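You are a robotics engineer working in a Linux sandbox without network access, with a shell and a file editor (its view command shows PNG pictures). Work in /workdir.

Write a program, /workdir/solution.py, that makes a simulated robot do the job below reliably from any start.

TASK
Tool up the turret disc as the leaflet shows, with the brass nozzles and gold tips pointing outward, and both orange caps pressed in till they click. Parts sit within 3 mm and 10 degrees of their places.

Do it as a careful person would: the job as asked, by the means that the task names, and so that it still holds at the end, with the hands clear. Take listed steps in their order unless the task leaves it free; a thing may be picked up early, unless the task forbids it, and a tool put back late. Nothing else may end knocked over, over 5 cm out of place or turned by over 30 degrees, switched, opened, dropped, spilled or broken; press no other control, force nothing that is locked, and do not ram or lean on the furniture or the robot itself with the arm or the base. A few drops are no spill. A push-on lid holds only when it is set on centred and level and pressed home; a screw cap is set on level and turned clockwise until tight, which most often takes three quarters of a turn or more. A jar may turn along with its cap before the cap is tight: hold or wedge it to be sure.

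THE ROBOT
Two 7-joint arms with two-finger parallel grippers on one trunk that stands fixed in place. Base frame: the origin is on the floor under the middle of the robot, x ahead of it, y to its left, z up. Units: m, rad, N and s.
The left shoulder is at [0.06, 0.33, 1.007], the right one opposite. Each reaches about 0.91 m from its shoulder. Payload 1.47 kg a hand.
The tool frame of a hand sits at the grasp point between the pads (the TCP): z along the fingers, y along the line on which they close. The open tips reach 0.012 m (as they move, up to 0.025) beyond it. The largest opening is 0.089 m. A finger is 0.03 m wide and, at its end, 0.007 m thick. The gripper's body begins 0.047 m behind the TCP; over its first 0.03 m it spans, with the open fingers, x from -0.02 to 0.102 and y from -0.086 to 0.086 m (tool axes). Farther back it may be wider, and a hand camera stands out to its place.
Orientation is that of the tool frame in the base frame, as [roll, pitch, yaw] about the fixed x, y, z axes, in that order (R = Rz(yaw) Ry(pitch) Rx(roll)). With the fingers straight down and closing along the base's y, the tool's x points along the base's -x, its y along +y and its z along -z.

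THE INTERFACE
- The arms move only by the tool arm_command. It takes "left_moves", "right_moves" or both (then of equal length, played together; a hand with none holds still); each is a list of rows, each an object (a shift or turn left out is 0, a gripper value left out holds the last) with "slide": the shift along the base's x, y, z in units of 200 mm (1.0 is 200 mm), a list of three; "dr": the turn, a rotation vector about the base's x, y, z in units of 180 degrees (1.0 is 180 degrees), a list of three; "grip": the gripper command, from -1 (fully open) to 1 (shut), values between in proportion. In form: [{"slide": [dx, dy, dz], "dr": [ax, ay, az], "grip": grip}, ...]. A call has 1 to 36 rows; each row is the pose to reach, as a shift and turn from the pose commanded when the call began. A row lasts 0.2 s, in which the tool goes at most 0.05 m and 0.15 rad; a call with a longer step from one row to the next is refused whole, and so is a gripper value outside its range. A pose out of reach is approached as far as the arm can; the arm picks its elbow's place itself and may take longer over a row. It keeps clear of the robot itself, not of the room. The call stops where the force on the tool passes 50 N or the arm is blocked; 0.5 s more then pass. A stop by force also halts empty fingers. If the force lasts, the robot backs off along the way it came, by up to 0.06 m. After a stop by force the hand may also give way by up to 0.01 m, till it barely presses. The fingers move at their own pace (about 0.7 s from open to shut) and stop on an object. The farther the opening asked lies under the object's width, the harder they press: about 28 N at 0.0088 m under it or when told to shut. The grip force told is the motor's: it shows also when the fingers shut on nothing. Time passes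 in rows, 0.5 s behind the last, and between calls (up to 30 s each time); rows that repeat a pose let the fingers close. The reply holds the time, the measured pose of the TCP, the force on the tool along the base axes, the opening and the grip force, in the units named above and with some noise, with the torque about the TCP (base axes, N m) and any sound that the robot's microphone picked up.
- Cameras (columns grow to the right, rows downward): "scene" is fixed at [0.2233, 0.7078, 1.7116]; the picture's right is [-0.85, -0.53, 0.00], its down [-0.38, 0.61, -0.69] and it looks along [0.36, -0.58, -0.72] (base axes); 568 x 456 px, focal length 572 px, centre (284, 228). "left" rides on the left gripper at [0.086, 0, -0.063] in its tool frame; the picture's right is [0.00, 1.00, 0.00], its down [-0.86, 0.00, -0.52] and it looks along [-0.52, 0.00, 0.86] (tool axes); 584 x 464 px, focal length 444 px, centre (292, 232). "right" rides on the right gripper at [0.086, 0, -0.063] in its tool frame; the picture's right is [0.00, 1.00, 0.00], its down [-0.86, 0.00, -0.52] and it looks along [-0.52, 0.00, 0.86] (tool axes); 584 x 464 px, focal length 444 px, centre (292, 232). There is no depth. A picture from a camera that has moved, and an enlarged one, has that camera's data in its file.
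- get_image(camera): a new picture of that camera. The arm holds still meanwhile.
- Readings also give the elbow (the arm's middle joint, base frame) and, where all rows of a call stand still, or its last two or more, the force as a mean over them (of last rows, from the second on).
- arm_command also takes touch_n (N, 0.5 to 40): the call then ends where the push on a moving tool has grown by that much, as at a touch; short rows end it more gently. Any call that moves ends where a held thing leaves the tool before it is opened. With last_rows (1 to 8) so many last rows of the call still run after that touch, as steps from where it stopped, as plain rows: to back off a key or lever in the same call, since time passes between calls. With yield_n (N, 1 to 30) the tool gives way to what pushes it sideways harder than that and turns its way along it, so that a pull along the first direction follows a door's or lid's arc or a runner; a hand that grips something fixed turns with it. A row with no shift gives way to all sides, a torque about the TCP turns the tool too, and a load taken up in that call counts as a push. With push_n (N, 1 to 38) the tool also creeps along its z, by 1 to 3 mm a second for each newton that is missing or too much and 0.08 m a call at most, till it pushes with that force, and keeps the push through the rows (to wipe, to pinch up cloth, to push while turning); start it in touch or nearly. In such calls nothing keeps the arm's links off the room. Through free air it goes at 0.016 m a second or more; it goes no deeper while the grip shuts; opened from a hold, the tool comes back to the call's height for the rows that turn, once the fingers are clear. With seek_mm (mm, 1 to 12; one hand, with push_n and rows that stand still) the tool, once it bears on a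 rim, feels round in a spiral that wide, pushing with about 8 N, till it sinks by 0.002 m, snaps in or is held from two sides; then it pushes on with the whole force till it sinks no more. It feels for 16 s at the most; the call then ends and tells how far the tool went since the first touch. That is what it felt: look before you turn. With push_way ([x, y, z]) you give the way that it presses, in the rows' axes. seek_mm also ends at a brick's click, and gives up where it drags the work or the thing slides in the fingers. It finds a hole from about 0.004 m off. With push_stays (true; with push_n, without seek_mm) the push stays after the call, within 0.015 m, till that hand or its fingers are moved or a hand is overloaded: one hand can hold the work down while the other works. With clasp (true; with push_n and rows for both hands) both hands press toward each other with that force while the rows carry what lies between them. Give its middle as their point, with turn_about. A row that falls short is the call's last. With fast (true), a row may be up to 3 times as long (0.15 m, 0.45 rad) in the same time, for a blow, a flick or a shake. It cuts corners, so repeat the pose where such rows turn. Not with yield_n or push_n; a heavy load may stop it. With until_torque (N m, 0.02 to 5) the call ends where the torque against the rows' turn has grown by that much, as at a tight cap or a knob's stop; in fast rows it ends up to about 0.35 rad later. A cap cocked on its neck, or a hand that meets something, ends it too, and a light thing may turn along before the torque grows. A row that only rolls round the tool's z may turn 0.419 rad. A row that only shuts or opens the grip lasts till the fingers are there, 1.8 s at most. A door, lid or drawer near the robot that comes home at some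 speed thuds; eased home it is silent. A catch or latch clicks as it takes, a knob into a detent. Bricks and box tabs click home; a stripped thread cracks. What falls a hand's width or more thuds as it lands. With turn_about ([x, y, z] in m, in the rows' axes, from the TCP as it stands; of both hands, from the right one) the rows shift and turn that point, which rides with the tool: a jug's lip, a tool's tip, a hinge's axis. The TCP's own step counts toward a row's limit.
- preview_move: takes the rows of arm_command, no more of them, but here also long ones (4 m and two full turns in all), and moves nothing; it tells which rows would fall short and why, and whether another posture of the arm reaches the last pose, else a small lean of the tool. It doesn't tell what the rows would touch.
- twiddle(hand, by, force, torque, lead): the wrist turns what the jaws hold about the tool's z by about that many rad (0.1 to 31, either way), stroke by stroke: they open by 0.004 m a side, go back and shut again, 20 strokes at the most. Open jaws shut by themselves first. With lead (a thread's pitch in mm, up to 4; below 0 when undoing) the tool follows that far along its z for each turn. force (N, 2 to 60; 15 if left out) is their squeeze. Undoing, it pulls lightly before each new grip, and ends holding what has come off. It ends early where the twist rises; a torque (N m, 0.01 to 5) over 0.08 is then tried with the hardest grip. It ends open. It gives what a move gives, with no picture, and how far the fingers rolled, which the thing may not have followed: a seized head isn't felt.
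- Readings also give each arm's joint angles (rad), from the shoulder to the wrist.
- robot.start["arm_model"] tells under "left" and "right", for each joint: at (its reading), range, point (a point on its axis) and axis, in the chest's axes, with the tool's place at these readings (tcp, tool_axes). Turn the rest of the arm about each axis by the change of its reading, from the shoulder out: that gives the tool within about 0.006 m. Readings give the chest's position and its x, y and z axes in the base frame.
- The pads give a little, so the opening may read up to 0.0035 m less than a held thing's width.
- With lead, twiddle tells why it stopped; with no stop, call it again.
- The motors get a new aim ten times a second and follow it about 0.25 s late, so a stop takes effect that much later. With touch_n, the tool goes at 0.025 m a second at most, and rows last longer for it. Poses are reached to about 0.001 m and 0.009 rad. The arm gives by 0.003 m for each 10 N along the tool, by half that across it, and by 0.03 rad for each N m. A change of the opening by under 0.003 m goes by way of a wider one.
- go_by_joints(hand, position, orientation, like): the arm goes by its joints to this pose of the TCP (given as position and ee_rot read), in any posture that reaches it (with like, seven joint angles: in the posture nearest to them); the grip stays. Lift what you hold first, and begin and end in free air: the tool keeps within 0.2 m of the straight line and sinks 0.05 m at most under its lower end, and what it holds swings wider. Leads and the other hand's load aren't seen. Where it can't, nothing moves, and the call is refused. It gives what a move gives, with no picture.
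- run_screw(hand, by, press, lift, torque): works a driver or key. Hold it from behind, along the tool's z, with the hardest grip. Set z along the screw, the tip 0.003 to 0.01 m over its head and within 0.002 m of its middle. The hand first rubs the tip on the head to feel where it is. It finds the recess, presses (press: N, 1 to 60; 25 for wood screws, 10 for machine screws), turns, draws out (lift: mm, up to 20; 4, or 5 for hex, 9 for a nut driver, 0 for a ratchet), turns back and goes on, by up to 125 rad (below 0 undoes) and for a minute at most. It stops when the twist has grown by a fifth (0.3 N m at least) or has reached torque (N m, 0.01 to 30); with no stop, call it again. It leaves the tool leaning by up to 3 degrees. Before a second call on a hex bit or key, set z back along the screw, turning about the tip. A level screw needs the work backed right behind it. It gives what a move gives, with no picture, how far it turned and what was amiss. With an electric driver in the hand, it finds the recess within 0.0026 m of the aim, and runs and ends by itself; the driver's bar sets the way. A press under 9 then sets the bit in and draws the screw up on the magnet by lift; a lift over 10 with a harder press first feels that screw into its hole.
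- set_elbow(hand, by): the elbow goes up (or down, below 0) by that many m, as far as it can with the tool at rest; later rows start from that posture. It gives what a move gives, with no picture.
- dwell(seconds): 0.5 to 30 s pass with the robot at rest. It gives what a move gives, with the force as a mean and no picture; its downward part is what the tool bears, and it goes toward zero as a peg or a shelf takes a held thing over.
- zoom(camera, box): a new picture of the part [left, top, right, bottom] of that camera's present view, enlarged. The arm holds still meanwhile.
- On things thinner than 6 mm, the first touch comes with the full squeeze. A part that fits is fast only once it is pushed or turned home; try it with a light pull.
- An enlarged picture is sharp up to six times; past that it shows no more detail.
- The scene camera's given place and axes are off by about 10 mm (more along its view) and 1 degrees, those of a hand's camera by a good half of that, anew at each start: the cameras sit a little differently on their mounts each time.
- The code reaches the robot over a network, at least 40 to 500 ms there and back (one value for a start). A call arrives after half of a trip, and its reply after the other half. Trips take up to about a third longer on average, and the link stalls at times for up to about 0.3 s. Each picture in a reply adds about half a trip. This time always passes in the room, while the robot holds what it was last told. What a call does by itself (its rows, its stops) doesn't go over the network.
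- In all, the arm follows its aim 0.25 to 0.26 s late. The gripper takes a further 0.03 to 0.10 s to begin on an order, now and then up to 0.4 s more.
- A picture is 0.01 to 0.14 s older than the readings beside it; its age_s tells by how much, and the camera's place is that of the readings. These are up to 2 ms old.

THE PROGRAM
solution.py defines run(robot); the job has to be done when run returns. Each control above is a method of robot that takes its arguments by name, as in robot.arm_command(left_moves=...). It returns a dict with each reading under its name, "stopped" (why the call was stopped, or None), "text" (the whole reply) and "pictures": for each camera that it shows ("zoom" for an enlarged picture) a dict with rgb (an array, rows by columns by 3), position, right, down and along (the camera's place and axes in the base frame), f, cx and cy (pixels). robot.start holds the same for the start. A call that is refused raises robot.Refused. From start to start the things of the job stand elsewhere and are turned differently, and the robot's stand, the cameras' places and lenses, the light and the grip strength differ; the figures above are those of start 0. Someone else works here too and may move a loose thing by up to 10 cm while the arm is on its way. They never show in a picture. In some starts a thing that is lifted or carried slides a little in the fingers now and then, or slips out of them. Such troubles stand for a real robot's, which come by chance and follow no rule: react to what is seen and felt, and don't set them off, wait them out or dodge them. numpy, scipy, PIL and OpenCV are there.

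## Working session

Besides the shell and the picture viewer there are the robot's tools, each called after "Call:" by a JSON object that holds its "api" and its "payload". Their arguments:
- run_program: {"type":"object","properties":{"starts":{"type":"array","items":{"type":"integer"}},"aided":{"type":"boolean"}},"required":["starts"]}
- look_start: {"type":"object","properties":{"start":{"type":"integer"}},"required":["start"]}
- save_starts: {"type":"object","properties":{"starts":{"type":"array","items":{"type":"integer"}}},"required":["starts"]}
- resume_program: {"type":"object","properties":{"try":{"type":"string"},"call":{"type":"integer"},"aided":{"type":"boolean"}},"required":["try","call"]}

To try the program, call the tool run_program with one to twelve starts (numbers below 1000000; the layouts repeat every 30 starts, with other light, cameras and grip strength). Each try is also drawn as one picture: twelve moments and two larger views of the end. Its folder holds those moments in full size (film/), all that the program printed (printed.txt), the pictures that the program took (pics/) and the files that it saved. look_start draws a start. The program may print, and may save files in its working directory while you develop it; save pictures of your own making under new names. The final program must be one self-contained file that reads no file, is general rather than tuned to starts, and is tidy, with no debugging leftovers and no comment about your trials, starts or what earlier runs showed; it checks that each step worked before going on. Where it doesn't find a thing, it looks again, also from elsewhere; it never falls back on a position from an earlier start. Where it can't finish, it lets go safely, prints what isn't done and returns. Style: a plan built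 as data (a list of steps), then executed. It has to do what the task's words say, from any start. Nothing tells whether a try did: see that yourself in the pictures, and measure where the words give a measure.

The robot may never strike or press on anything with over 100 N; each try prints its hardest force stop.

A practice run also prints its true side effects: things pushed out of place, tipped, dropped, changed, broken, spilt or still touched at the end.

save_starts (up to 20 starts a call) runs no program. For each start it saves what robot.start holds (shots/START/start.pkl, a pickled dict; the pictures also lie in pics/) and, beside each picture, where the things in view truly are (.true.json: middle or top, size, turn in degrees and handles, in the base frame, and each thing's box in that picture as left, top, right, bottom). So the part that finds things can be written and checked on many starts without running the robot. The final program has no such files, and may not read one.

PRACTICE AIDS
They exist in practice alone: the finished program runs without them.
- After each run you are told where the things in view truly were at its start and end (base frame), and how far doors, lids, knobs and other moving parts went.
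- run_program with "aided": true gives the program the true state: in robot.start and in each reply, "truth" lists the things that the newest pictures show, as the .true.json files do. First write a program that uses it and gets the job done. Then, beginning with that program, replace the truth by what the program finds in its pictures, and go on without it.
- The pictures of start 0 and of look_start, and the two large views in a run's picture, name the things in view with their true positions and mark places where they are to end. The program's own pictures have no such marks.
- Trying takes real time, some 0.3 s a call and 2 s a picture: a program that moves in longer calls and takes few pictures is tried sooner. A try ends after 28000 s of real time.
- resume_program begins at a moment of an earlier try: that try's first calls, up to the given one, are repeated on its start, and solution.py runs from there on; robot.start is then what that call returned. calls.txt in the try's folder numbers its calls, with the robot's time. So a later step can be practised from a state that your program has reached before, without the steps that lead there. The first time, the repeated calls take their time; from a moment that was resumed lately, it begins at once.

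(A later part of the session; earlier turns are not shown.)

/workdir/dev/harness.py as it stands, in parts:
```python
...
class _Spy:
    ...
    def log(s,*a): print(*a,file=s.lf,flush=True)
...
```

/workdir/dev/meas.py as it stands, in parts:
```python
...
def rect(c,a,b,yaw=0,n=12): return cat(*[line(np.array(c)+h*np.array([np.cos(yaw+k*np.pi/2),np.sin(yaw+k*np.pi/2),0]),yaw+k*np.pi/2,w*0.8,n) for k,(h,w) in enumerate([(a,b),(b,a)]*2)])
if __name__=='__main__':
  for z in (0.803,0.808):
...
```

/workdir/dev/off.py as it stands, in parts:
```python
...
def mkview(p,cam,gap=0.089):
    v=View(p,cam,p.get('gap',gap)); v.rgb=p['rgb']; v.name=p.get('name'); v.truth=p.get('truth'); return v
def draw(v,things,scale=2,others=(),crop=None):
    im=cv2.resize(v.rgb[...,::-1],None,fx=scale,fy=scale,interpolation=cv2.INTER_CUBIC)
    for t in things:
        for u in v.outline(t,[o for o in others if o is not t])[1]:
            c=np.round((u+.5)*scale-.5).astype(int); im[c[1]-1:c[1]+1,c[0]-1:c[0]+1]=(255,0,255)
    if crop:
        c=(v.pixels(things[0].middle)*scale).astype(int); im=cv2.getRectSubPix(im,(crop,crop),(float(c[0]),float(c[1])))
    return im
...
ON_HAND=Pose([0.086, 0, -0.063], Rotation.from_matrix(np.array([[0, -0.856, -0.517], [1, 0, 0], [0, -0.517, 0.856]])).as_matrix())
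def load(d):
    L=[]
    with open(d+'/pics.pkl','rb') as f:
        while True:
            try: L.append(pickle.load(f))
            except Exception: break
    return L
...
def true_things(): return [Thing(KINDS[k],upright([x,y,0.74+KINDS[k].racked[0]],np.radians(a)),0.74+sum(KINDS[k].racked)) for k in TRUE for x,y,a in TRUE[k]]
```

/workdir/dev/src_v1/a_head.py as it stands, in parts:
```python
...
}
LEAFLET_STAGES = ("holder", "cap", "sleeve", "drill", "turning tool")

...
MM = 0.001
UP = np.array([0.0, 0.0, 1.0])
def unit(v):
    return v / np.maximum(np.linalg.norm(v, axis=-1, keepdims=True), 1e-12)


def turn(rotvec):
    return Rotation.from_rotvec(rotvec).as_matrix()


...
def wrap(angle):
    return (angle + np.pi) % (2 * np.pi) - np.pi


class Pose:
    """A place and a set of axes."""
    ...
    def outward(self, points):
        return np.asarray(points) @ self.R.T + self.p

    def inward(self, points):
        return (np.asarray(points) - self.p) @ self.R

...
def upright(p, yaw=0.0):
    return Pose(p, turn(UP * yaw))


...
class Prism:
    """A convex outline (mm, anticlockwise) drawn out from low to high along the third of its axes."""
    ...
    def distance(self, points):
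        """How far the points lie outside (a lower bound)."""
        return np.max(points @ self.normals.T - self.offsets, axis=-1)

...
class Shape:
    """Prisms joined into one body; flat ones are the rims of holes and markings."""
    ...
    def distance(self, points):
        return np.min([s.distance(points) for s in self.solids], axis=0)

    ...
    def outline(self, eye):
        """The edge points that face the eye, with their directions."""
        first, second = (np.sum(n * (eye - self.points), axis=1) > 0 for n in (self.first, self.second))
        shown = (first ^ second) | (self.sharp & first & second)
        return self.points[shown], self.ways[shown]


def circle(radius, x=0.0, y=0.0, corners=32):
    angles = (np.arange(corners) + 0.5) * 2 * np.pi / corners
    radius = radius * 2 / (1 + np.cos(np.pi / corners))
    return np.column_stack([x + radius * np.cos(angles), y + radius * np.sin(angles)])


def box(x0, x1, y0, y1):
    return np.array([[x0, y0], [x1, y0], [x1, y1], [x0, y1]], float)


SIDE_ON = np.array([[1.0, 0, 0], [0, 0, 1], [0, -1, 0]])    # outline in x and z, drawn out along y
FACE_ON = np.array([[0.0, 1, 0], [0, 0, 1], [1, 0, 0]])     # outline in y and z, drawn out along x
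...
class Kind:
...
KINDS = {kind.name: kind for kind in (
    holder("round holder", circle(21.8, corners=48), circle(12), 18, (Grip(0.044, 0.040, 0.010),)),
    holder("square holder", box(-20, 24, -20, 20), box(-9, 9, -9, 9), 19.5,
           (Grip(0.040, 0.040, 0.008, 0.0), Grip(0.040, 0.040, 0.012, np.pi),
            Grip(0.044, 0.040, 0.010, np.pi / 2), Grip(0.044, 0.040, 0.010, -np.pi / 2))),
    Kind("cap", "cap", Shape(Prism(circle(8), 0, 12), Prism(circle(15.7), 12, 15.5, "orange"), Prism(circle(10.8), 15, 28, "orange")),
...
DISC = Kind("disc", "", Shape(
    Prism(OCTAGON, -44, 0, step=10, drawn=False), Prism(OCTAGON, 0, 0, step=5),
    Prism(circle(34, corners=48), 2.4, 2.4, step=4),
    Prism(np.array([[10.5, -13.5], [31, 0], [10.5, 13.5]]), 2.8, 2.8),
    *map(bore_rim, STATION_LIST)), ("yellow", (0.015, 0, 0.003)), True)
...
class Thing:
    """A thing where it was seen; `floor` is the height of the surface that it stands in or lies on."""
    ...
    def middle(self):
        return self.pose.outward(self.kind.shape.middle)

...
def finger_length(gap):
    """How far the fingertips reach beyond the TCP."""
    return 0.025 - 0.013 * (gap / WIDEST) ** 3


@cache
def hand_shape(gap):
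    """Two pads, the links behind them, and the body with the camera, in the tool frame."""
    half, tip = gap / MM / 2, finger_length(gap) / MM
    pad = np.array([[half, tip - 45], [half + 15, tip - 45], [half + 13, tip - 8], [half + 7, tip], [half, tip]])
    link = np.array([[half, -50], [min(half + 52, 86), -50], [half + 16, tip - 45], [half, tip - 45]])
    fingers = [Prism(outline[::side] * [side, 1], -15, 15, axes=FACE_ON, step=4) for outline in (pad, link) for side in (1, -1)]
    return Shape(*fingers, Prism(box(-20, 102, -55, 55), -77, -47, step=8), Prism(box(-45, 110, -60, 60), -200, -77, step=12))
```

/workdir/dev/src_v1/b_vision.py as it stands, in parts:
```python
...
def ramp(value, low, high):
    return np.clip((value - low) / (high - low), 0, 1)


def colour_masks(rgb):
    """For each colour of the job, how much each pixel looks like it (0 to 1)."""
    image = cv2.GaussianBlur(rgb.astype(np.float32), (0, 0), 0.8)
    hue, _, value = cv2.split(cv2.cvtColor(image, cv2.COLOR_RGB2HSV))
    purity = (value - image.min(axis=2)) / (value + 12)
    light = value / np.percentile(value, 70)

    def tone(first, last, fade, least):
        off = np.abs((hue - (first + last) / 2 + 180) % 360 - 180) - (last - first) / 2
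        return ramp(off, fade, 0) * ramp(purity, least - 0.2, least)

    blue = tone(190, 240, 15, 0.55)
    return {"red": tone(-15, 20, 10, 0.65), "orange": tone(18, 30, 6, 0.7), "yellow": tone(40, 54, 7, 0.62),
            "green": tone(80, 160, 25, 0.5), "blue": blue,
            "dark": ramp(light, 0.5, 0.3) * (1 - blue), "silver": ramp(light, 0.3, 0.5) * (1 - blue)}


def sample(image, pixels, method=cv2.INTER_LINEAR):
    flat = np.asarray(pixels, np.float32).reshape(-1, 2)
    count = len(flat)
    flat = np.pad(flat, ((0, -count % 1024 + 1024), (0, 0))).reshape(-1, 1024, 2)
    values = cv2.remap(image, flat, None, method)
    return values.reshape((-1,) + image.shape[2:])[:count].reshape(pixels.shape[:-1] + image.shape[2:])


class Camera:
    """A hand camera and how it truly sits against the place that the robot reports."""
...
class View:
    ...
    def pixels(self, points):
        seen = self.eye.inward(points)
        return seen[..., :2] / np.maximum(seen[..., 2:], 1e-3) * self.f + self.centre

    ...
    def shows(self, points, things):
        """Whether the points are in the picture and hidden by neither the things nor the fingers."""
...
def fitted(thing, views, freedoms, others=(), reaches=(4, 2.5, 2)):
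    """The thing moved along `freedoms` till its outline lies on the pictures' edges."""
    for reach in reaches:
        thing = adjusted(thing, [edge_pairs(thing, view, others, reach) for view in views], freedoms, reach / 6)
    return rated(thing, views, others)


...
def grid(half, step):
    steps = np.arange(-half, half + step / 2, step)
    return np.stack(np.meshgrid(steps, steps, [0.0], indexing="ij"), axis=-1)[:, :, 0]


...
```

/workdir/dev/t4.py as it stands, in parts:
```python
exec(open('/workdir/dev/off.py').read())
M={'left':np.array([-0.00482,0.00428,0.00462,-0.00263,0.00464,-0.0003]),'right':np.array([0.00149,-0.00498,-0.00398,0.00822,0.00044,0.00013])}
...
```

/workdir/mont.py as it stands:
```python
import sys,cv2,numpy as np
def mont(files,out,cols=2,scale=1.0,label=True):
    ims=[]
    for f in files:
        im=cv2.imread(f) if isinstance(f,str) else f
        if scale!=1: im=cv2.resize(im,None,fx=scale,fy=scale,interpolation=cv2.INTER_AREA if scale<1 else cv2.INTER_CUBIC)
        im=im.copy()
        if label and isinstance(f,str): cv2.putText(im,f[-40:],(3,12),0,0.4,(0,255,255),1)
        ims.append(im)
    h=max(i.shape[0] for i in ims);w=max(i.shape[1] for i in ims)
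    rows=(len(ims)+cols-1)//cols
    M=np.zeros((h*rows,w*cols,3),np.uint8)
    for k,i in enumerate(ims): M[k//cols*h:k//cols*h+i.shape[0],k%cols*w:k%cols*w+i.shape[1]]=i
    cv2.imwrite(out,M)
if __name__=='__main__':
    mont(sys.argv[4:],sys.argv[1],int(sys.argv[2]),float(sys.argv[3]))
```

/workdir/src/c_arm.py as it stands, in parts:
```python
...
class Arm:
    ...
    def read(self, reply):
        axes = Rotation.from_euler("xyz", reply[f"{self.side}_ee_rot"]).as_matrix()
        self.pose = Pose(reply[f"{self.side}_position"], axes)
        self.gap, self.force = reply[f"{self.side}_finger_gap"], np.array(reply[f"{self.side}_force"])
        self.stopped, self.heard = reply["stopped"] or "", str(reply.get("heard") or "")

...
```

View /workdir/pics/a.png

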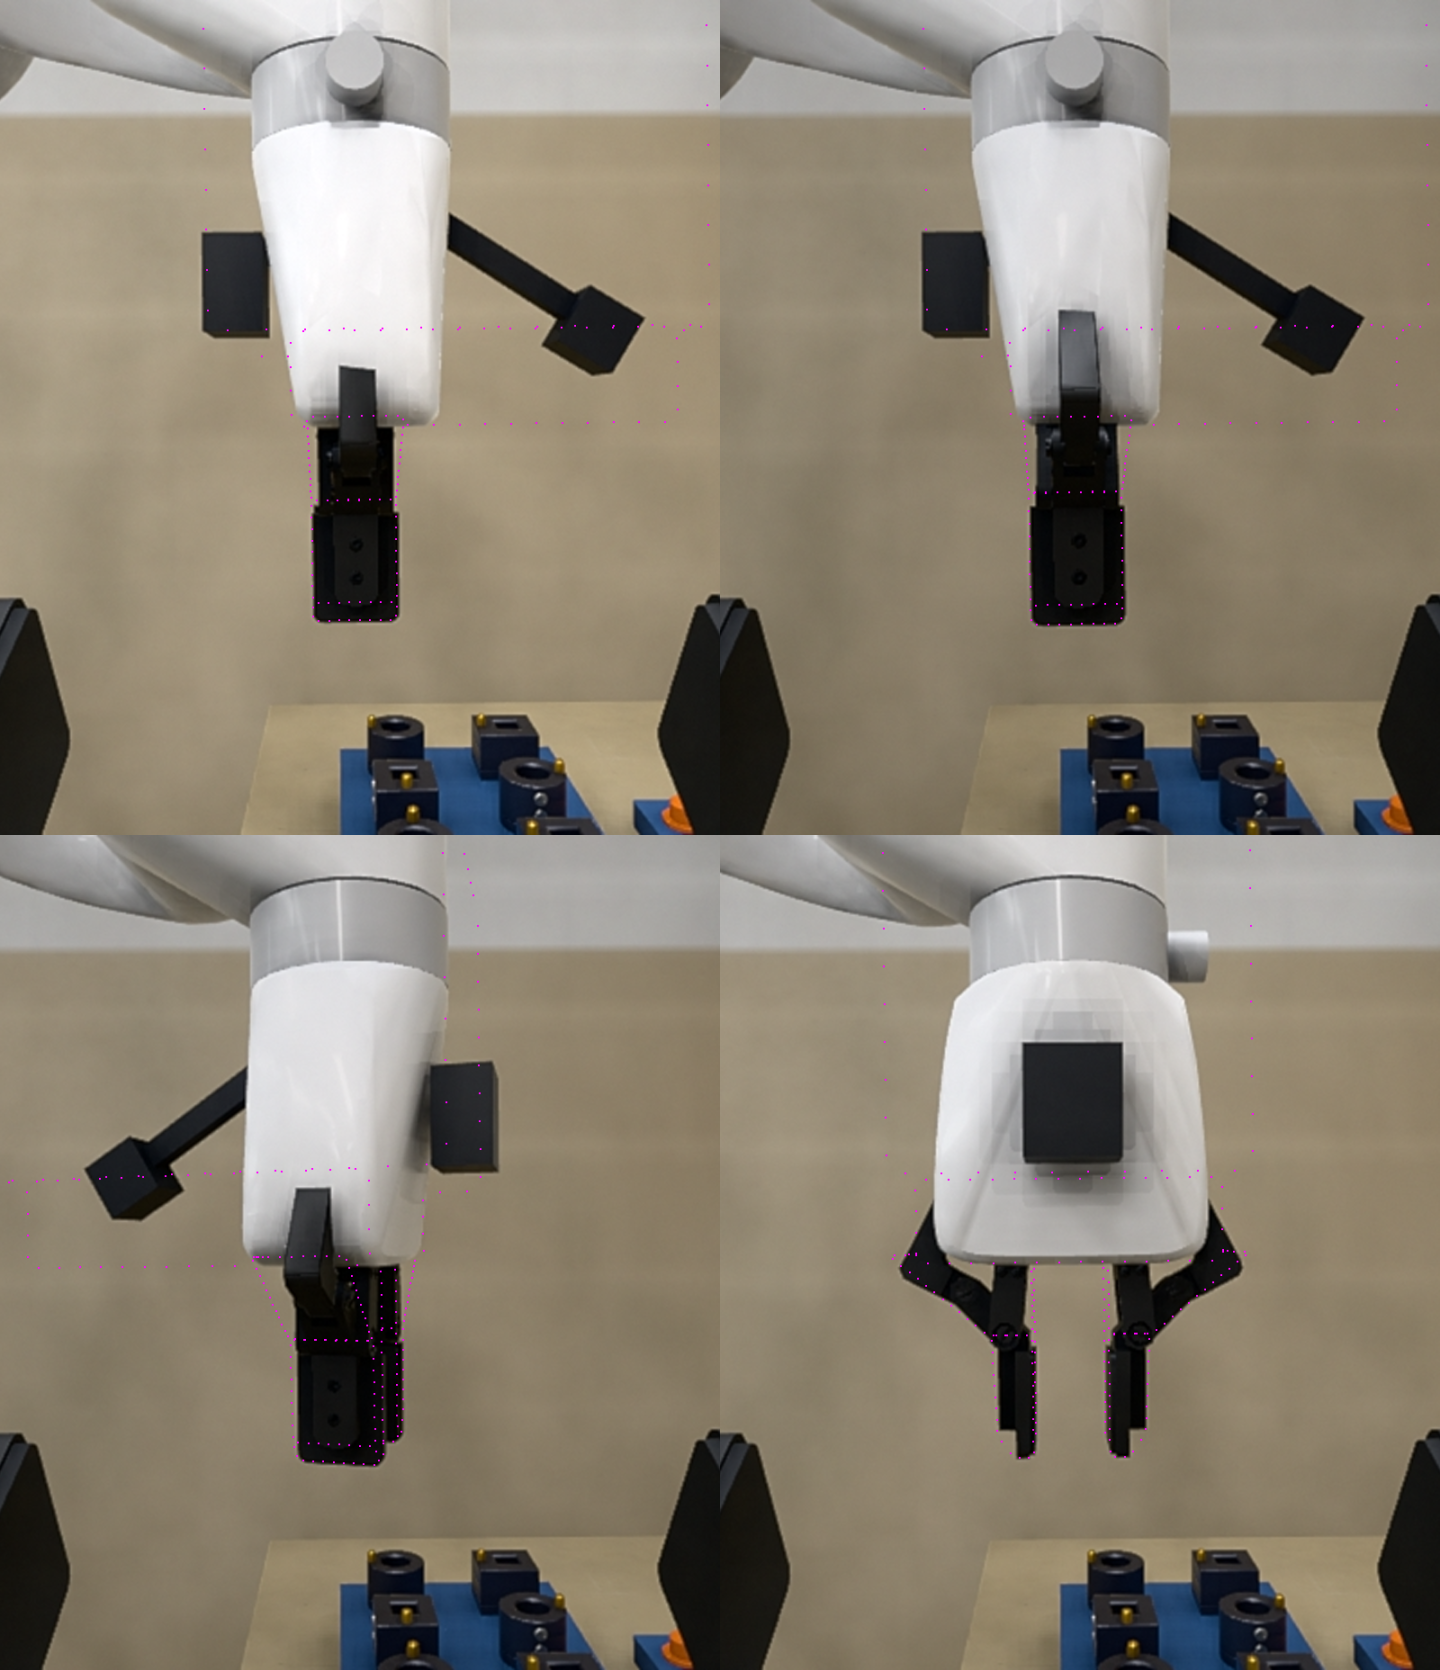

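```bash
cd /workdir && python - <<'E'
s=open('src/a_head.py').read()
a=s.index('@cache\ndef hand_shape')
s=s[:a]+'''@cache
def hand_shape(gap):
    """Two pads, the links behind them, the body, its side box and the camera, in the tool frame."""
    half, tip = gap / MM / 2, finger_length(gap) / MM
    pad = np.array([[half, tip - 45], [half + 15, tip - 45], [half + 13, tip - 8], [half + 7, tip], [half, tip]])
    link = np.array([[half, -50], [min(half + 52, 86), -50], [half + 16, tip - 45], [half, tip - 45]])
    fingers = [Prism(outline[::side] * [side, 1], -15, 15, axes=FACE_ON, step=4) for outline in (pad, link) for side in (1, -1)]
    body = np.array([[-40, -260], [40, -260], [38, -145], [30, -47], [-20, -47], [-38, -145]])
    camera = np.array([[34, -123], [84, -98], [104, -83], [88, -61], [67, -72], [30, -108]])
    return Shape(*fingers, Prism(body, -52, 52, axes=SIDE_ON, step=10), Prism(box(-54, -25, -18, 18), -116, -76, step=8),
                 Prism(camera, -25, 25, axes=SIDE_ON, step=8))
'''
open('src/a_head.py','w').write(s)
E
cat > dev/fall.py <<'E'
def lines(view, blur):
    """For eight directions, how clearly an edge of that direction passes within `blur` pixels."""
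    if blur not in view.cache:
        angles = np.arange(8) * np.pi / 4
        maps = np.maximum(view.grain @ np.float32([np.cos(angles), np.sin(angles)]), 0) ** 2
        if blur:
            maps = cv2.dilate(maps, cv2.getStructuringElement(cv2.MORPH_ELLIPSE, (2 * blur + 1,) * 2)) * 0.5 + 0.5*np.minimum(cv2.GaussianBlur(maps,(0,0),blur*0.8)*(1+blur*0.5),1)
        view.cache[blur] = maps - CLUT * maps.mean(axis=2, keepdims=True)
    return view.cache[blur]
CLUT=0.6
def likeness(shape, places, axes, views, blur, thin):
    """A quick score for many poses of a shape at once; it doesn't ask what hides what."""
    edge, count = np.zeros(len(places)), np.zeros(len(places))
    points, ways, first, second, sharp = (getattr(shape,n)[::thin] for n in ("points", "ways", "first", "second", "sharp"))
    tints = {}
    for view in views:
        eye=view.eye
        R=(eye.R.T@axes).astype(np.float32); p=eye.inward(places).astype(np.float32)
        eyes=-np.einsum("nji,nj->ni", R, p)
        def cells(n,pts):
            seen=np.einsum("kij,kj->ki",R[n],pts)+p[n]
            px=np.clip(np.rint(seen[:,:2]/seen[:,2:]*view.f+view.centre),0,view.size-1).astype(int)
            return seen,px[:,1],px[:,0]
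        a,b=(eyes@f.T>np.sum(f*points,axis=1) for f in (first,second))
        n,m=np.nonzero((a^b)|(sharp&a&b))
        seen,row,col=cells(n,points[m])
        way=np.einsum("kij,kj->ki",R[n],ways[m]); way=way[:,:2]-seen[:,:2]*way[:,2:]/seen[:,2:]
        w=np.linalg.norm(way,axis=1)
        k=np.rint(np.arctan2(-way[:,0],way[:,1])*8/np.pi).astype(int)%8
        edge+=np.bincount(n,w*lines(view,blur)[row,col,k],len(places)); count+=np.bincount(n,w,len(places))
        for prism in shape.prisms:
            if prism.colour:
                step=max(1,len(prism.spots)//40)
                spots,normals=prism.spots[::step],prism.spot_normals[::step]
                n,m=np.nonzero(unit(eyes)@normals.T>0.25)
                _,row,col=cells(n,spots[m])
                t=tints.setdefault(prism.colour,np.zeros((2,len(places))))
                t[0]+=np.bincount(n,view.colours[prism.colour][row,col],len(places)); t[1]+=np.bincount(n,None,len(places))
    tint=np.mean([t[0]/np.maximum(t[1],1) for t in tints.values()],axis=0)
    return edge/np.maximum(count,1)*(0.4+0.6*tint)

ROUNDS=((60,30,14,4,4,3),(24,40,8,2.5,3,3),(12,60,5,1.5,1,2),(6,80,3,1,0,2),(4,80,1.5,0.5,0,2))
def hunted(kind, views, spots, axes, pivot, rng):
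    shape=kind.shape
    score=likeness(shape,spots-axes@pivot,axes,views,6,4)
    for keep,brood,deg,mm,blur,thin in ROUNDS:
        best=np.argsort(-score)[:keep]
        n=len(best); some=(np.arange(n*brood)%brood>0)[:,None]*rng.uniform(0.2,1,(n*brood,1))
        spots=np.repeat(spots[best],brood,0)+rng.normal(0,mm*MM,(n*brood,3))*some
        axes=np.repeat(axes[best],brood,0)@turn(rng.normal(0,np.radians(deg),(n*brood,3))*some*[0.7,0.7,2])
        score=likeness(shape,spots-axes@pivot,axes,views,blur,thin).reshape(n,brood)
        best=np.arange(n)*brood+score.argmax(axis=1)
        spots,axes,score=spots[best],axes[best],score.max(axis=1)
    return [Thing(kind,Pose(s-R@pivot,R),-np.inf,sc) for s,R,sc in zip(spots,axes,score)]

ANCHOR={'holder':[('dark',(0,0,0.049),8)],'cap':[('orange',(0,0,0.016),4)],'sleeve':[(None,(0,0,0.029),4)],'drill':[(None,(0,0,0.05),2)],'turning tool':[('yellow',(0.014,0,0.077),2.5)]}
def spots3(views, colour, heights, centre, count, size, known):
    plane = grid(0.24, 2 * MM) + centre * [1, 1, 0]
    layers = []
    for height in heights:
        points = plane + UP * height
        seen = np.array([sample(view.colours[colour], view.pixels(points)) for view in views])
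        agreed = np.sum(seen, axis=0) - np.max(seen, axis=0)
        layers.append(cv2.GaussianBlur(agreed, (0, 0), size) - cv2.GaussianBlur(agreed, (0, 0), 8+size*2))
    layers = np.array(layers)
    peaks = np.argwhere((layers == ndimage.maximum_filter(layers, (5, 11, 11))) & (layers > 0.02))
    peaks = sorted(peaks, key=lambda index: -layers[tuple(index)])
    out=[plane[row, column] + UP * heights[layer] for layer, row, column in peaks]
    out=[s for s in out if all(t.kind.shape.distance(t.pose.inward(s))>(0.004 if any(p.colour==colour for p in t.kind.shape.prisms) else -0.002) for t in known) and sum(v.shows(s[None],())[0] for v in views)>=len(views)-1]
    return out[:count]
def find_fallen(kind, views, centre, table, known, dbg=None):
    rng=np.random.default_rng(0); found=[]
    for colour,pivot,size in ANCHOR[kind.stage]:
        colour=colour or kind.mark[0]; pivot=np.array(pivot)
        S=spots3(views,colour,table+np.arange(0.004,0.15,0.005),centre,6,size,known)
        for i,spot in enumerate(S):
            n=3000 if kind.keyed else 1000
            c=hunted(kind,views,spot+rng.normal(0,size*0.7*MM,(n,3)),Rotation.random(n,rng).as_matrix(),pivot,rng)
            for g in c:
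                f=fitted(replace(g,floor=table),views,np.eye(6),known,reaches=(3,2)); f.coarse=g.score; f.spot=i; found.append(f)
    return sorted(found,key=lambda t:-t.score)
E
cat > dev/t6.py <<'E'
exec(open('dev/off.py').read()); exec(open('dev/fall.py').read())
import multiprocessing as mp
cv2.setNumThreads(1)
def slab(name,l,w,h): return Kind(name,'',Shape(Prism(box(-l/2,l/2,-w/2,w/2),0,h,step=8)),())
FURN=[Thing(slab(n,*d),upright([*c,0.74]),0.74) for n,c,d in [('tray',(0.64,0.32),(170,240,40)),('cap',(0.8,0.32),(50,140,20)),('block',(0.67,-0.32),(255,225,32)),('plate',(0.66,0),(270,270,12))]]
def cases():
    for d in sorted(glob.glob('runs/016_*')):
        S=pickle.load(open(d+'/states.pkl','rb'))
        for i,s in enumerate(S):
            t=s['true']
            if t and t['centre'][2]>0.7 and np.linalg.norm(np.array(t['centre'])[:2]-s['at'][:2])<0.3: yield d,i
def setup(d,i):
    S=pickle.load(open(d+'/states.pkl','rb')); s=S[i]; L=load(d); C=pickle.load(open(d+'/cams.pkl','rb'))
    cams={k:Camera(ON_HAND) for k in C}
    for k in C: cams[k].mount=C[k][2]
    V=[mkview(p,cams[p['side']]) for p in L[s['first']:s['first']+4]]
    for v in V: v.cache={}
    known=[Thing(KINDS.get(n,DISC),Pose(p,R),f) for n,p,R,f in s['things']]+FURN
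    return s,V,known
def one(c):
    s,V,known=setup(*c); t=s['true']; kind=KINDS[s['kind']]; t0=time.time()
    F=find_fallen(kind,V,s['target'],0.74,known)
    mid=kind.shape.middle-[0,0,0.0035*(kind.stage=='holder')]
    err=lambda f:(np.linalg.norm(f.pose.outward(mid)-t['centre'])*1e3,np.degrees(f.pose.tilt)-t['tilt'],np.degrees(wrap(f.pose.yaw-np.radians(t['yaw']))) if kind.keyed else 0)
    good=[f for f in F if err(f)[0]<3 and abs(err(f)[1])<8]
    bad=[f for f in F if f not in good]
    txt='%s %d %-15s tilt %3d | '%(c[0][14:],c[1],s['kind'],t['tilt'])+('%s err %.1f %.0f %.0f s %.2f c %.2f sp %d | good %d %.2f wrong %.2f'%('OK ' if F[0] in good else 'BAD',*err(F[0]),F[0].score,F[0].coarse,F[0].spot,len(good),good[0].score if good else 0,bad[0].score if bad else 0) if F else 'NONE')+' %.0fs'%(time.time()-t0)
    v=V[1]; im=draw(v,F[:1],1); cc=v.pixels(np.array(t['centre'])); im=cv2.getRectSubPix(im,(190,190),(float(cc[0]),float(cc[1]))); cv2.putText(im,txt[:16],(2,10),0,0.4,(0,255,255),1)
    return txt,im,(c,[(f.pose.p,f.pose.R,f.score) for f in F[:1]],bool(F and F[0] in good))
if __name__=='__main__':
    cs=list(cases())[eval('slice(%s)'%sys.argv[1])]
    with mp.Pool(2) as P: R=P.map(one,cs,1)
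    for r in R: print(r[0])
    mont([r[1] for r in R],'pics/a.png',9,1); pickle.dump([r[2] for r in R],open('dev/fallen.pkl','wb'))
E
OMP_NUM_THREADS=1 OPENBLAS_NUM_THREADS=1 timeout 570 python dev/t6.py 0,None,2
```

```text
1 0 round holder    tilt  90 | BAD err 55.0 -89 -174 s 0.74 c 0.23 sp 5 | good 4 0.57 wrong 0.74 12s
1 2 round holder    tilt   0 | BAD err 282.0 130 156 s 0.26 c 0.06 sp 2 | good 0 0.00 wrong 0.26 11s
1 4 round holder    tilt  90 | BAD err 72.1 -15 109 s 0.59 c 0.18 sp 0 | good 0 0.00 wrong 0.59 11s
1 6 cap             tilt   0 | BAD err 3.2 170 0 s 0.70 c 0.51 sp 0 | good 0 0.00 wrong 0.70 5s
11 0 round holder    tilt   0 | BAD err 27.9 169 12 s 0.38 c 0.13 sp 2 | good 0 0.00 wrong 0.38 12s
11 3 square holder   tilt 104 | BAD err 159.8 -49 28 s 0.20 c 0.04 sp 5 | good 0 0.00 wrong 0.20 13s
11 5 square holder   tilt  94 | OK  err 0.7 1 -0 s 0.56 c 0.22 sp 0 | good 3 0.56 wrong 0.30 12s
12 1 square holder   tilt  90 | BAD err 319.2 28 -167 s 0.49 c 0.10 sp 0 | good 0 0.00 wrong 0.49 12s
12 4 round holder    tilt  89 | OK  err 0.9 -1 -2 s 0.62 c 0.31 sp 2 | good 3 0.62 wrong 0.36 12s
12 6 cap             tilt  54 | OK  err 0.8 1 0 s 0.71 c 0.36 sp 0 | good 2 0.71 wrong 0.56 3s
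3 0 red sleeve      tilt  81 | OK  err 0.6 -0 0 s 0.72 c 0.42 sp 0 | good 4 0.72 wrong 0.40 4s
3 3 spot drill      tilt  90 | OK  err 0.4 1 0 s 0.57 c 0.36 sp 2 | good 4 0.57 wrong 0.39 8s
3 5 reamer          tilt   0 | BAD err 9.6 180 0 s 0.50 c 0.20 sp 1 | good 0 0.00 wrong 0.50 6s
3 7 finishing tool  tilt  90 | OK  err 0.8 -0 153 s 0.79 c 0.36 sp 3 | good 4 0.79 wrong 0.39 15s
5 0 round holder    tilt   0 | OK  err 2.0 3 1 s 0.65 c 0.19 sp 2 | good 2 0.65 wrong 0.43 11s
5 2 round holder    tilt  90 | BAD err 99.2 11 -19 s 0.39 c 0.11 sp 3 | good 0 0.00 wrong 0.39 10s
5 4 round holder    tilt  90 | BAD err 98.7 -10 -30 s 0.19 c 0.12 sp 1 | good 0 0.00 wrong 0.19 10s
7 1 yellow sleeve   tilt  57 | OK  err 1.0 0 0 s 0.74 c 0.44 sp 0 | good 4 0.74 wrong 0.23 7s
7 3 spot drill      tilt   0 | OK  err 0.8 0 0 s 0.81 c 0.20 sp 1 | good 3 0.81 wrong 0.22 5s
7 5 reamer          tilt  90 | OK  err 1.6 -1 0 s 0.63 c 0.26 sp 0 | good 4 0.63 wrong 0.16 8s
7 7 finishing tool  tilt   0 | OK  err 1.1 0 1 s 0.69 c 0.23 sp 2 | good 3 0.69 wrong 0.42 13s
8 1 yellow sleeve   tilt  56 | OK  err 1.1 1 0 s 0.73 c 0.40 sp 0 | good 4 0.73 wrong 0.08 8s
8 3 spot drill      tilt  90 | BAD err 129.6 -67 0 s 0.56 c 0.10 sp 2 | good 4 0.47 wrong 0.56 8s
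8 5 reamer          tilt  84 | OK  err 1.3 -2 0 s 0.55 c 0.23 sp 1 | good 4 0.55 wrong 0.24 8s
8 7 finishing tool  tilt  89 | OK  err 0.8 -0 1 s 0.73 c 0.35 sp 4 | good 4 0.73 wrong 0.40 15s
9 0 red sleeve      tilt   0 | OK  err 1.9 5 0 s 0.85 c 0.42 sp 0 | good 4 0.85 wrong 0.47 5s
9 2 green sleeve    tilt   0 | OK  err 1.2 1 0 s 0.78 c 0.44 sp 0 | good 4 0.78 wrong 0.09 5s
9 4 twist drill     tilt  90 | BAD err 117.4 -86 0 s 0.95 c 0.29 sp 5 | good 4 0.58 wrong 0.95 8s
9 6 roughing tool   tilt  90 | OK  err 1.6 -1 -0 s 0.66 c 0.32 sp 4 | good 4 0.66 wrong 0.26 15s
9 8 chamfering tool tilt  98 | OK  err 1.4 0 17 s 0.74 c 0.32 sp 2 | good 4 0.74 wrong 0.00 15s
```

```bash
cd /workdir && cat > /tmp/v.py <<'E'
exec(open('dev/t6.py').read().split("def one")[0])
ims=[]
for c in [(1,2),(11,0),(11,3),(12,1),(5,2),(5,4)]:
    s,V,known=setup('runs/016_start%d'%c[0],c[1]); t=np.array(s['true']['centre'])
    for v in (V[0],V[2]):
        im=v.rgb[...,::-1].copy(); cv2.circle(im,tuple(int(x) for x in v.pixels(t)),40,(0,0,255),1); ims.append(im); ims.append(cv2.cvtColor((v.colours['dark']*255).astype(np.uint8),cv2.COLOR_GRAY2BGR))
mont(ims,'pics/a.png',4,0.6)
E
python /tmp/v.py
```

```text
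(no output)
```

View /workdir/pics/a.png

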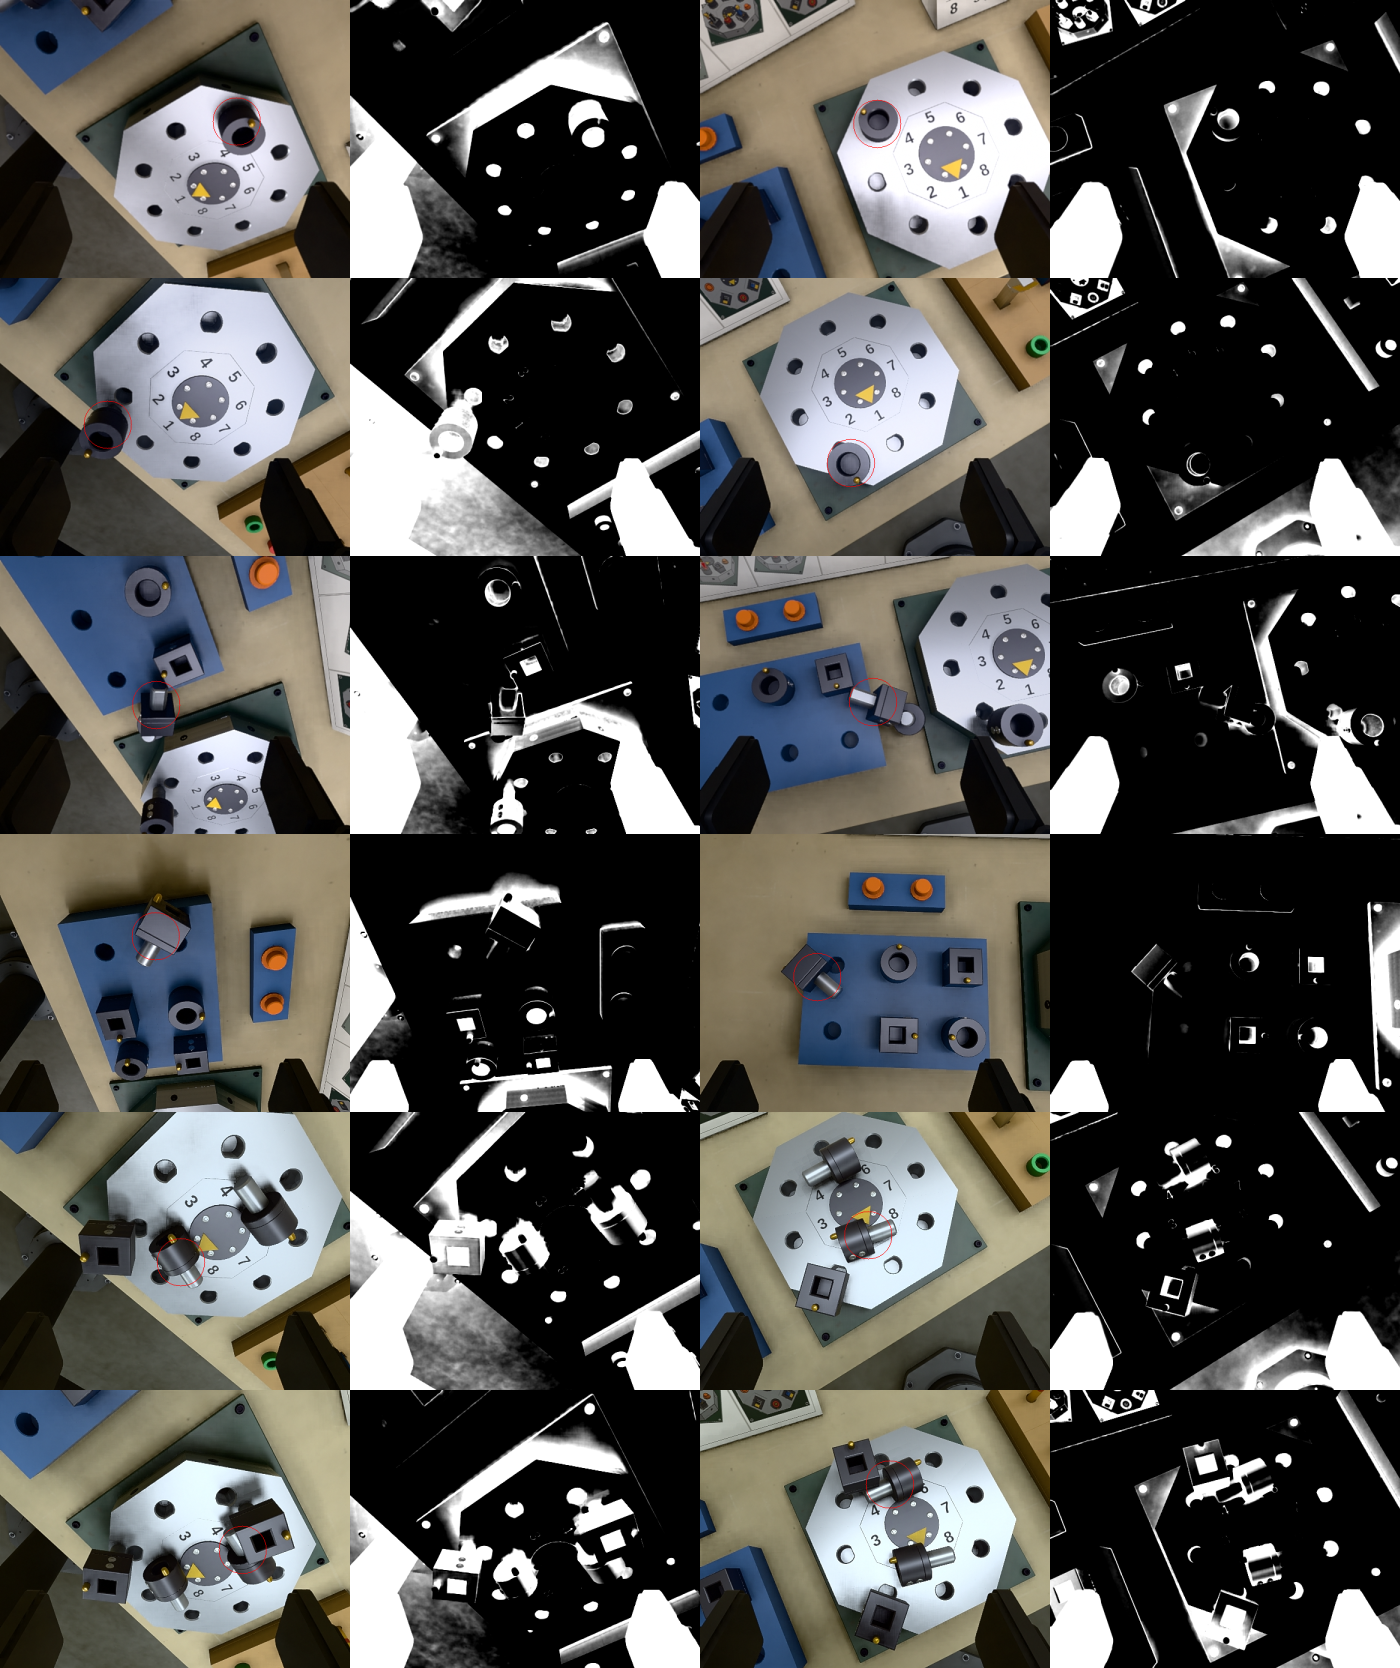

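```bash
cd /workdir && cat > /tmp/v.py <<'E'
exec(open('dev/t6.py').read().split("def one")[0])
for d in sorted(glob.glob('runs/016_*')):
    L=load(d); C=pickle.load(open(d+'/cams.pkl','rb')); cams={k:Camera(ON_HAND) for k in C}
    for k in C: cams[k].mount=C[k][2]
    V=[mkview(p,cams[p['side']]) for p in L[3:21]]
    T=true_things()+FURN+[Thing(DISC,upright([0.66,0,0.796],np.pi),0)]
    out={}
    def add(n,pts,nor,own):
        for v in V:
            im=cv2.GaussianBlur(v.rgb.astype(np.float32),(0,0),0.8)+8; val=np.percentile(im.max(2),70)
            ok=(np.sum(nor*unit(v.eye.p-pts),1)>0.25)&v.shows(pts,T)
            if ok.any():
                c=sample(im,v.pixels(pts[ok])); out.setdefault(n,[]).append(np.c_[np.log(c[:,2]/c[:,0]),np.log(c[:,1]**2/c[:,0]/c[:,2]),c.max(1)/val])
    for t in T:
        k=t.kind.name
        pr=t.kind.shape.prisms[1 if 'holder' in k else 0]
        if k in('round holder','square holder','tray','plate','disc','roughing tool'):
            pts=t.pose.outward(pr.spots); nor=pr.spot_normals@t.pose.R.T
            for nm,sel in (('top',nor[:,2]>0.5),('side',(abs(nor[:,2])<0.5)&(pts[:,2]>t.floor+0.002))):
                if 'holder' in k or nm=='top' or k=='roughing tool': add(k.split()[-1]+' '+nm,pts[sel],nor[sel],t)
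    g=grid(0.02,0.004).reshape(-1,3)+[0.68,0.17,0.74]; add('table',g,np.tile(UP,(len(g),1)),None)
    print(d[9:],end=': ')
    for n in ('holder top','holder side','tool side','plate top','disc top','tray top','table'):
        a=np.vstack(out[n]); q=np.percentile(a,[15,85],axis=0)
        print('%s u%.2f/%.2f v%.2f/%.2f l%.1f/%.1f'%(n.replace('holder','h').replace(' top',''),*q.T.ravel()),end=' | ')
    print()
E
python /tmp/v.py
```

```text
start1: h u0.07/0.11 v-0.26/-0.13 l0.3/0.9 | h side u0.83/1.42 v-0.43/0.12 l0.2/0.3 | tool side u-1.44/-0.91 v-0.07/0.67 l0.1/0.3 | plate u0.04/0.13 v0.10/0.37 l0.3/0.5 | disc u0.02/0.06 v-0.07/-0.04 l0.5/1.3 | tray u0.51/1.11 v-0.12/0.16 l0.6/0.9 | table u-0.38/-0.30 v0.08/0.13 l0.7/1.1 | 
start11: h u0.15/0.27 v-0.27/-0.12 l0.3/0.9 | h side u0.96/1.50 v-0.27/0.19 l0.2/0.3 | tool side u-1.45/-0.67 v-0.09/0.76 l0.1/0.3 | plate u0.16/0.32 v0.10/0.42 l0.3/0.6 | disc u0.09/0.22 v-0.08/-0.03 l0.4/1.4 | tray u0.55/1.22 v-0.10/0.23 l0.6/0.9 | table u-0.31/-0.22 v0.07/0.14 l0.6/1.1 | 
start12: h u0.13/0.23 v-0.20/-0.09 l0.3/0.8 | h side u0.92/1.42 v-0.24/0.17 l0.2/0.3 | tool side u-1.60/-0.72 v-0.17/0.91 l0.1/0.3 | plate u0.11/0.26 v0.13/0.45 l0.3/0.5 | disc u0.04/0.10 v-0.04/-0.01 l0.5/1.4 | tray u0.59/1.32 v-0.05/0.36 l0.6/0.8 | table u-0.39/-0.27 v0.12/0.18 l0.6/1.0 | 
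start3: h u0.17/0.27 v-0.13/-0.07 l0.3/0.9 | h side u0.91/1.52 v-0.16/0.26 l0.2/0.3 | tool side u-1.50/-0.87 v0.09/0.79 l0.1/0.3 | plate u0.12/0.28 v0.13/0.40 l0.3/0.5 | disc u0.06/0.15 v-0.03/-0.01 l0.4/1.3 | tray u0.57/1.22 v-0.04/0.27 l0.5/0.9 | table u-0.30/-0.20 v0.11/0.15 l0.6/1.0 | 
start5: h u0.01/0.14 v-0.07/-0.03 l0.3/0.9 | h side u0.80/1.37 v-0.41/0.09 l0.2/0.3 | tool side u-1.73/-1.00 v0.01/0.99 l0.1/0.3 | plate u-0.10/0.10 v0.19/0.43 l0.3/0.6 | disc u-0.06/0.11 v-0.00/0.04 l0.4/1.4 | tray u0.49/1.00 v-0.03/0.16 l0.5/0.9 | table u-0.46/-0.23 v0.17/0.23 l0.7/1.0 | 
start7: h u-0.03/0.01 v-0.10/-0.05 l0.3/0.8 | h side u0.77/1.35 v-0.21/0.26 l0.2/0.3 | tool side u-1.73/-1.03 v-0.07/1.02 l0.1/0.3 | plate u-0.05/0.04 v0.20/0.45 l0.3/0.5 | disc u-0.05/0.00 v-0.00/0.02 l0.3/1.4 | tray u0.30/0.99 v-0.04/0.22 l0.5/0.8 | table u-0.50/-0.37 v0.14/0.23 l0.7/1.1 | 
start8: h u0.07/0.14 v-0.15/-0.05 l0.3/0.8 | h side u0.81/1.34 v-0.25/0.20 l0.2/0.3 | tool side u-1.50/-0.74 v-0.21/0.78 l0.1/0.3 | plate u0.05/0.17 v0.17/0.52 l0.3/0.6 | disc u0.03/0.06 v-0.02/0.01 l0.4/1.4 | tray u0.51/1.19 v-0.02/0.33 l0.6/0.9 | table u-0.42/-0.32 v0.14/0.20 l0.7/1.1 | 
start9: h u0.12/0.16 v-0.18/-0.08 l0.3/0.9 | h side u0.87/1.47 v-0.29/0.22 l0.2/0.3 | tool side u-1.59/-0.79 v-0.13/0.90 l0.1/0.4 | plate u0.06/0.16 v0.14/0.47 l0.3/0.5 | disc u0.03/0.10 v-0.03/-0.00 l0.4/1.4 | tray u0.48/1.15 v-0.07/0.21 l0.5/0.9 | table u-0.36/-0.25 v0.12/0.18 l0.7/1.0 | 
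```

```bash
cd /workdir && python - <<'E'
s=open('src/b_vision.py').read()
s=s.replace('''            "dark": ramp(light, 0.5, 0.3) * (1 - blue), "silver": ramp(light, 0.3, 0.5) * (1 - blue)}''','''            "dark": ramp(light, 0.5, 0.3) * (1 - blue), "silver": ramp(light, 0.3, 0.5) * (1 - blue),
            "steel": np.maximum(ramp(light, 0.4, 0.25), ramp(purity, 0.33, 0.2) * ramp(light, 1.3, 0.6)) * (1 - tone(100, 190, 15, 0.3))}''')
open('src/b_vision.py','w').write(s)
s=open('dev/fall.py').read()
a=s.index('ANCHOR=')
s=s[:a]+'''ANCHOR={'holder':[('steel',(0,0,0.049),4.5),('yellow',(0.018,0,0.0695),1.2)],'cap':[('orange',(0,0,0.016),4)],'sleeve':[(None,(0,0,0.029),4)],'drill':[(None,(0,0,0.05),2)],'turning tool':[('yellow',(0.014,0,0.077),2.5)]}
def uncovered(view,things):
    mask=np.ones(view.size[::-1],np.float32)
    for shape,pose in [(view.fingers,view.hand)]+[(t.kind.shape,t.pose) for t in things]:
        for solid in shape.solids:
            pts=pose.outward(solid.skin)
            cv2.fillConvexPoly(mask,cv2.convexHull(np.rint(view.pixels(pts)).astype(np.int32)),0)
    return cv2.erode(mask,np.ones((5,5)))
def spots3(views, colour, heights, centre, count, size, known):
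    plane = grid(0.24, 2 * MM) + centre * [1, 1, 0]
    layers = []
    masks=[view.colours[colour]*uncovered(view,[t for t in known if t.kind.stage]) for view in views]
    for height in heights:
        points = plane + UP * height
        seen = np.array([sample(mask, view.pixels(points)) for view,mask in zip(views,masks)])
        agreed = np.sum(seen, axis=0) - np.max(seen, axis=0)
        layers.append(cv2.GaussianBlur(agreed, (0, 0), size) - cv2.GaussianBlur(agreed, (0, 0), 4+size*2))
    layers = np.array(layers)
    peaks = np.argwhere((layers == ndimage.maximum_filter(layers, (7, 11, 11))) & (layers > 0.02))
    peaks = sorted(peaks, key=lambda index: -layers[tuple(index)])[:60]
    out=[plane[row, column] + UP * heights[layer] for layer, row, column in peaks]
    out=[s for s in out if all(t.kind.shape.distance(t.pose.inward(s))>0 for t in known) and sum(v.shows(s[None],())[0] for v in views)>=len(views)-1]
    return out[:count]
def find_fallen(kind, views, centre, table, known, dbg=None):
    rng=np.random.default_rng(0); found=[]
    for colour,pivot,size in ANCHOR[kind.stage]:
        colour=colour or kind.mark[0]; pivot=np.array(pivot)
        S=spots3(views,colour,table+np.arange(0.004,0.15,0.005),centre,6,size,known)
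        for i,spot in enumerate(S):
            n=3000 if kind.keyed else 1000
            c=hunted(kind,views,spot+rng.normal(0,size*0.7*MM,(n,3)),Rotation.random(n,rng).as_matrix(),pivot,rng)
            for g in c:
                f=fitted(replace(g,floor=table),views,np.eye(6),known,reaches=(3,2)); f.coarse=g.score; f.spot=i; found.append(f)
    return sorted(found,key=lambda t:-t.score)
'''
open('dev/fall.py','w').write(s)
s=open('dev/t6.py').read()
s=s.replace("    return s,V,known","""    t=np.array(s['true']['centre']); old=[x for x in known if x.kind.stage]; seen={}
    for v in V:
        for x in v.truth: seen[tuple(x['centre'])]=x
    for c,x in seen.items():
        c=np.array(c)
        if np.linalg.norm(c-t)>0.005 and all(np.linalg.norm(c-k.middle)>0.006 for k in old):
            r=min(x['size'])*500*(1 if max(x['size'])<0.07 else 1); 
            known.append(Thing(Kind('blob','blob',Shape(Prism(circle(r*1.1,corners=12),-r*1.1,r*1.1,step=6)),()),upright(c),0.7))
    return s,V,known""")
open('dev/t6.py','w').write(s)
E
cat > /tmp/v.py <<'E'
exec(open('dev/t6.py').read().split("def one")[0])
for c in cases():
    s,V,known=setup(*c); t=np.array(s['true']['centre']); kind=KINDS[s['kind']]; o=[]
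    for colour,pivot,size in ANCHOR[kind.stage]:
        S=spots3(V,colour or kind.mark[0],0.74+np.arange(0.004,0.15,0.005),s['target'],20,size,known)
        r=np.linalg.norm(np.array(pivot)-kind.shape.middle+[0,0,0.0035*(kind.stage=='holder')])
        dz=(pivot[2]-kind.shape.middle[2]+0.0035*(kind.stage=='holder'))*np.cos(np.radians(s['true']['tilt']))
        hit=[i for i,p in enumerate(S) if abs(np.linalg.norm(p-t)-r)<0.009 and abs(p[2]-t[2]-dz)<0.012+pivot[0]]
        o.append('%s/%d'%(hit[0] if hit else '-',len(S)))
    print(c[0][14:],c[1],s['kind'][:9],s['true']['tilt'],*o,end=' | ')
E
OMP_NUM_THREADS=1 python /tmp/v.py
```

```text
1 0 round hol 90 0/20 0/20 | 1 1 square ho 0 -/20 0/10 | 1 2 round hol 0 -/20 0/2 | 1 3 square ho 20 0/20 -/19 | 1 4 round hol 90 -/20 1/18 | 1 5 square ho 90 -/20 5/7 | 1 6 cap 0 0/1 | 1 7 cap 55 1/2 | 11 0 round hol 0 -/20 1/5 | 11 2 round hol 168 3/20 2/5 | 11 3 square ho 104 -/20 -/0 | 11 4 round hol 90 -/20 1/14 | 11 5 square ho 94 0/20 2/3 | 11 6 cap 0 0/1 | 12 1 square ho 90 -/20 0/4 | 12 2 round hol 90 -/20 1/17 | 12 4 round hol 89 0/20 0/10 | 12 5 square ho 90 -/20 1/10 | 12 6 cap 54 0/1 | 12 7 cap 114 0/1 | 3 0 red sleev 81 0/1 | 3 2 green sle 74 0/1 | 3 3 spot dril 90 0/3 | 3 4 twist dri 90 0/2 | 3 5 reamer 0 -/3 | 3 6 roughing  90 2/20 | 3 7 finishing 90 3/20 | 3 8 chamferin 89 4/20 | 5 0 round hol 0 -/20 1/14 | 5 1 square ho 0 -/20 1/7 | 5 2 round hol 90 -/20 0/8 | 5 3 square ho 0 -/20 1/8 | 5 4 round hol 90 -/20 3/11 | 5 6 cap 114 0/1 | 7 1 yellow sl 57 0/20 | 7 2 green sle 180 0/4 | 7 3 spot dril 0 0/1 | 7 4 twist dri 0 -/20 | 7 5 reamer 90 0/11 | 7 6 roughing  90 0/20 | 7 7 finishing 0 0/20 | 8 0 red sleev 102 0/1 | 8 1 yellow sl 56 0/20 | 8 2 green sle 60 0/2 | 8 3 spot dril 90 0/1 | 8 4 twist dri 90 0/6 | 8 5 reamer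 84 0/6 | 8 6 roughing  90 1/7 | 8 7 finishing 89 3/20 | 8 8 chamferin 112 10/20 | 9 0 red sleev 0 -/0 | 9 1 yellow sl 56 0/20 | 9 2 green sle 0 -/2 | 9 3 spot dril 90 0/1 | 9 4 twist dri 90 0/20 | 9 5 reamer 0 0/3 | 9 6 roughing  90 2/20 | 9 7 finishing 89 2/20 | 9 8 chamferin 98 2/20 | 
```

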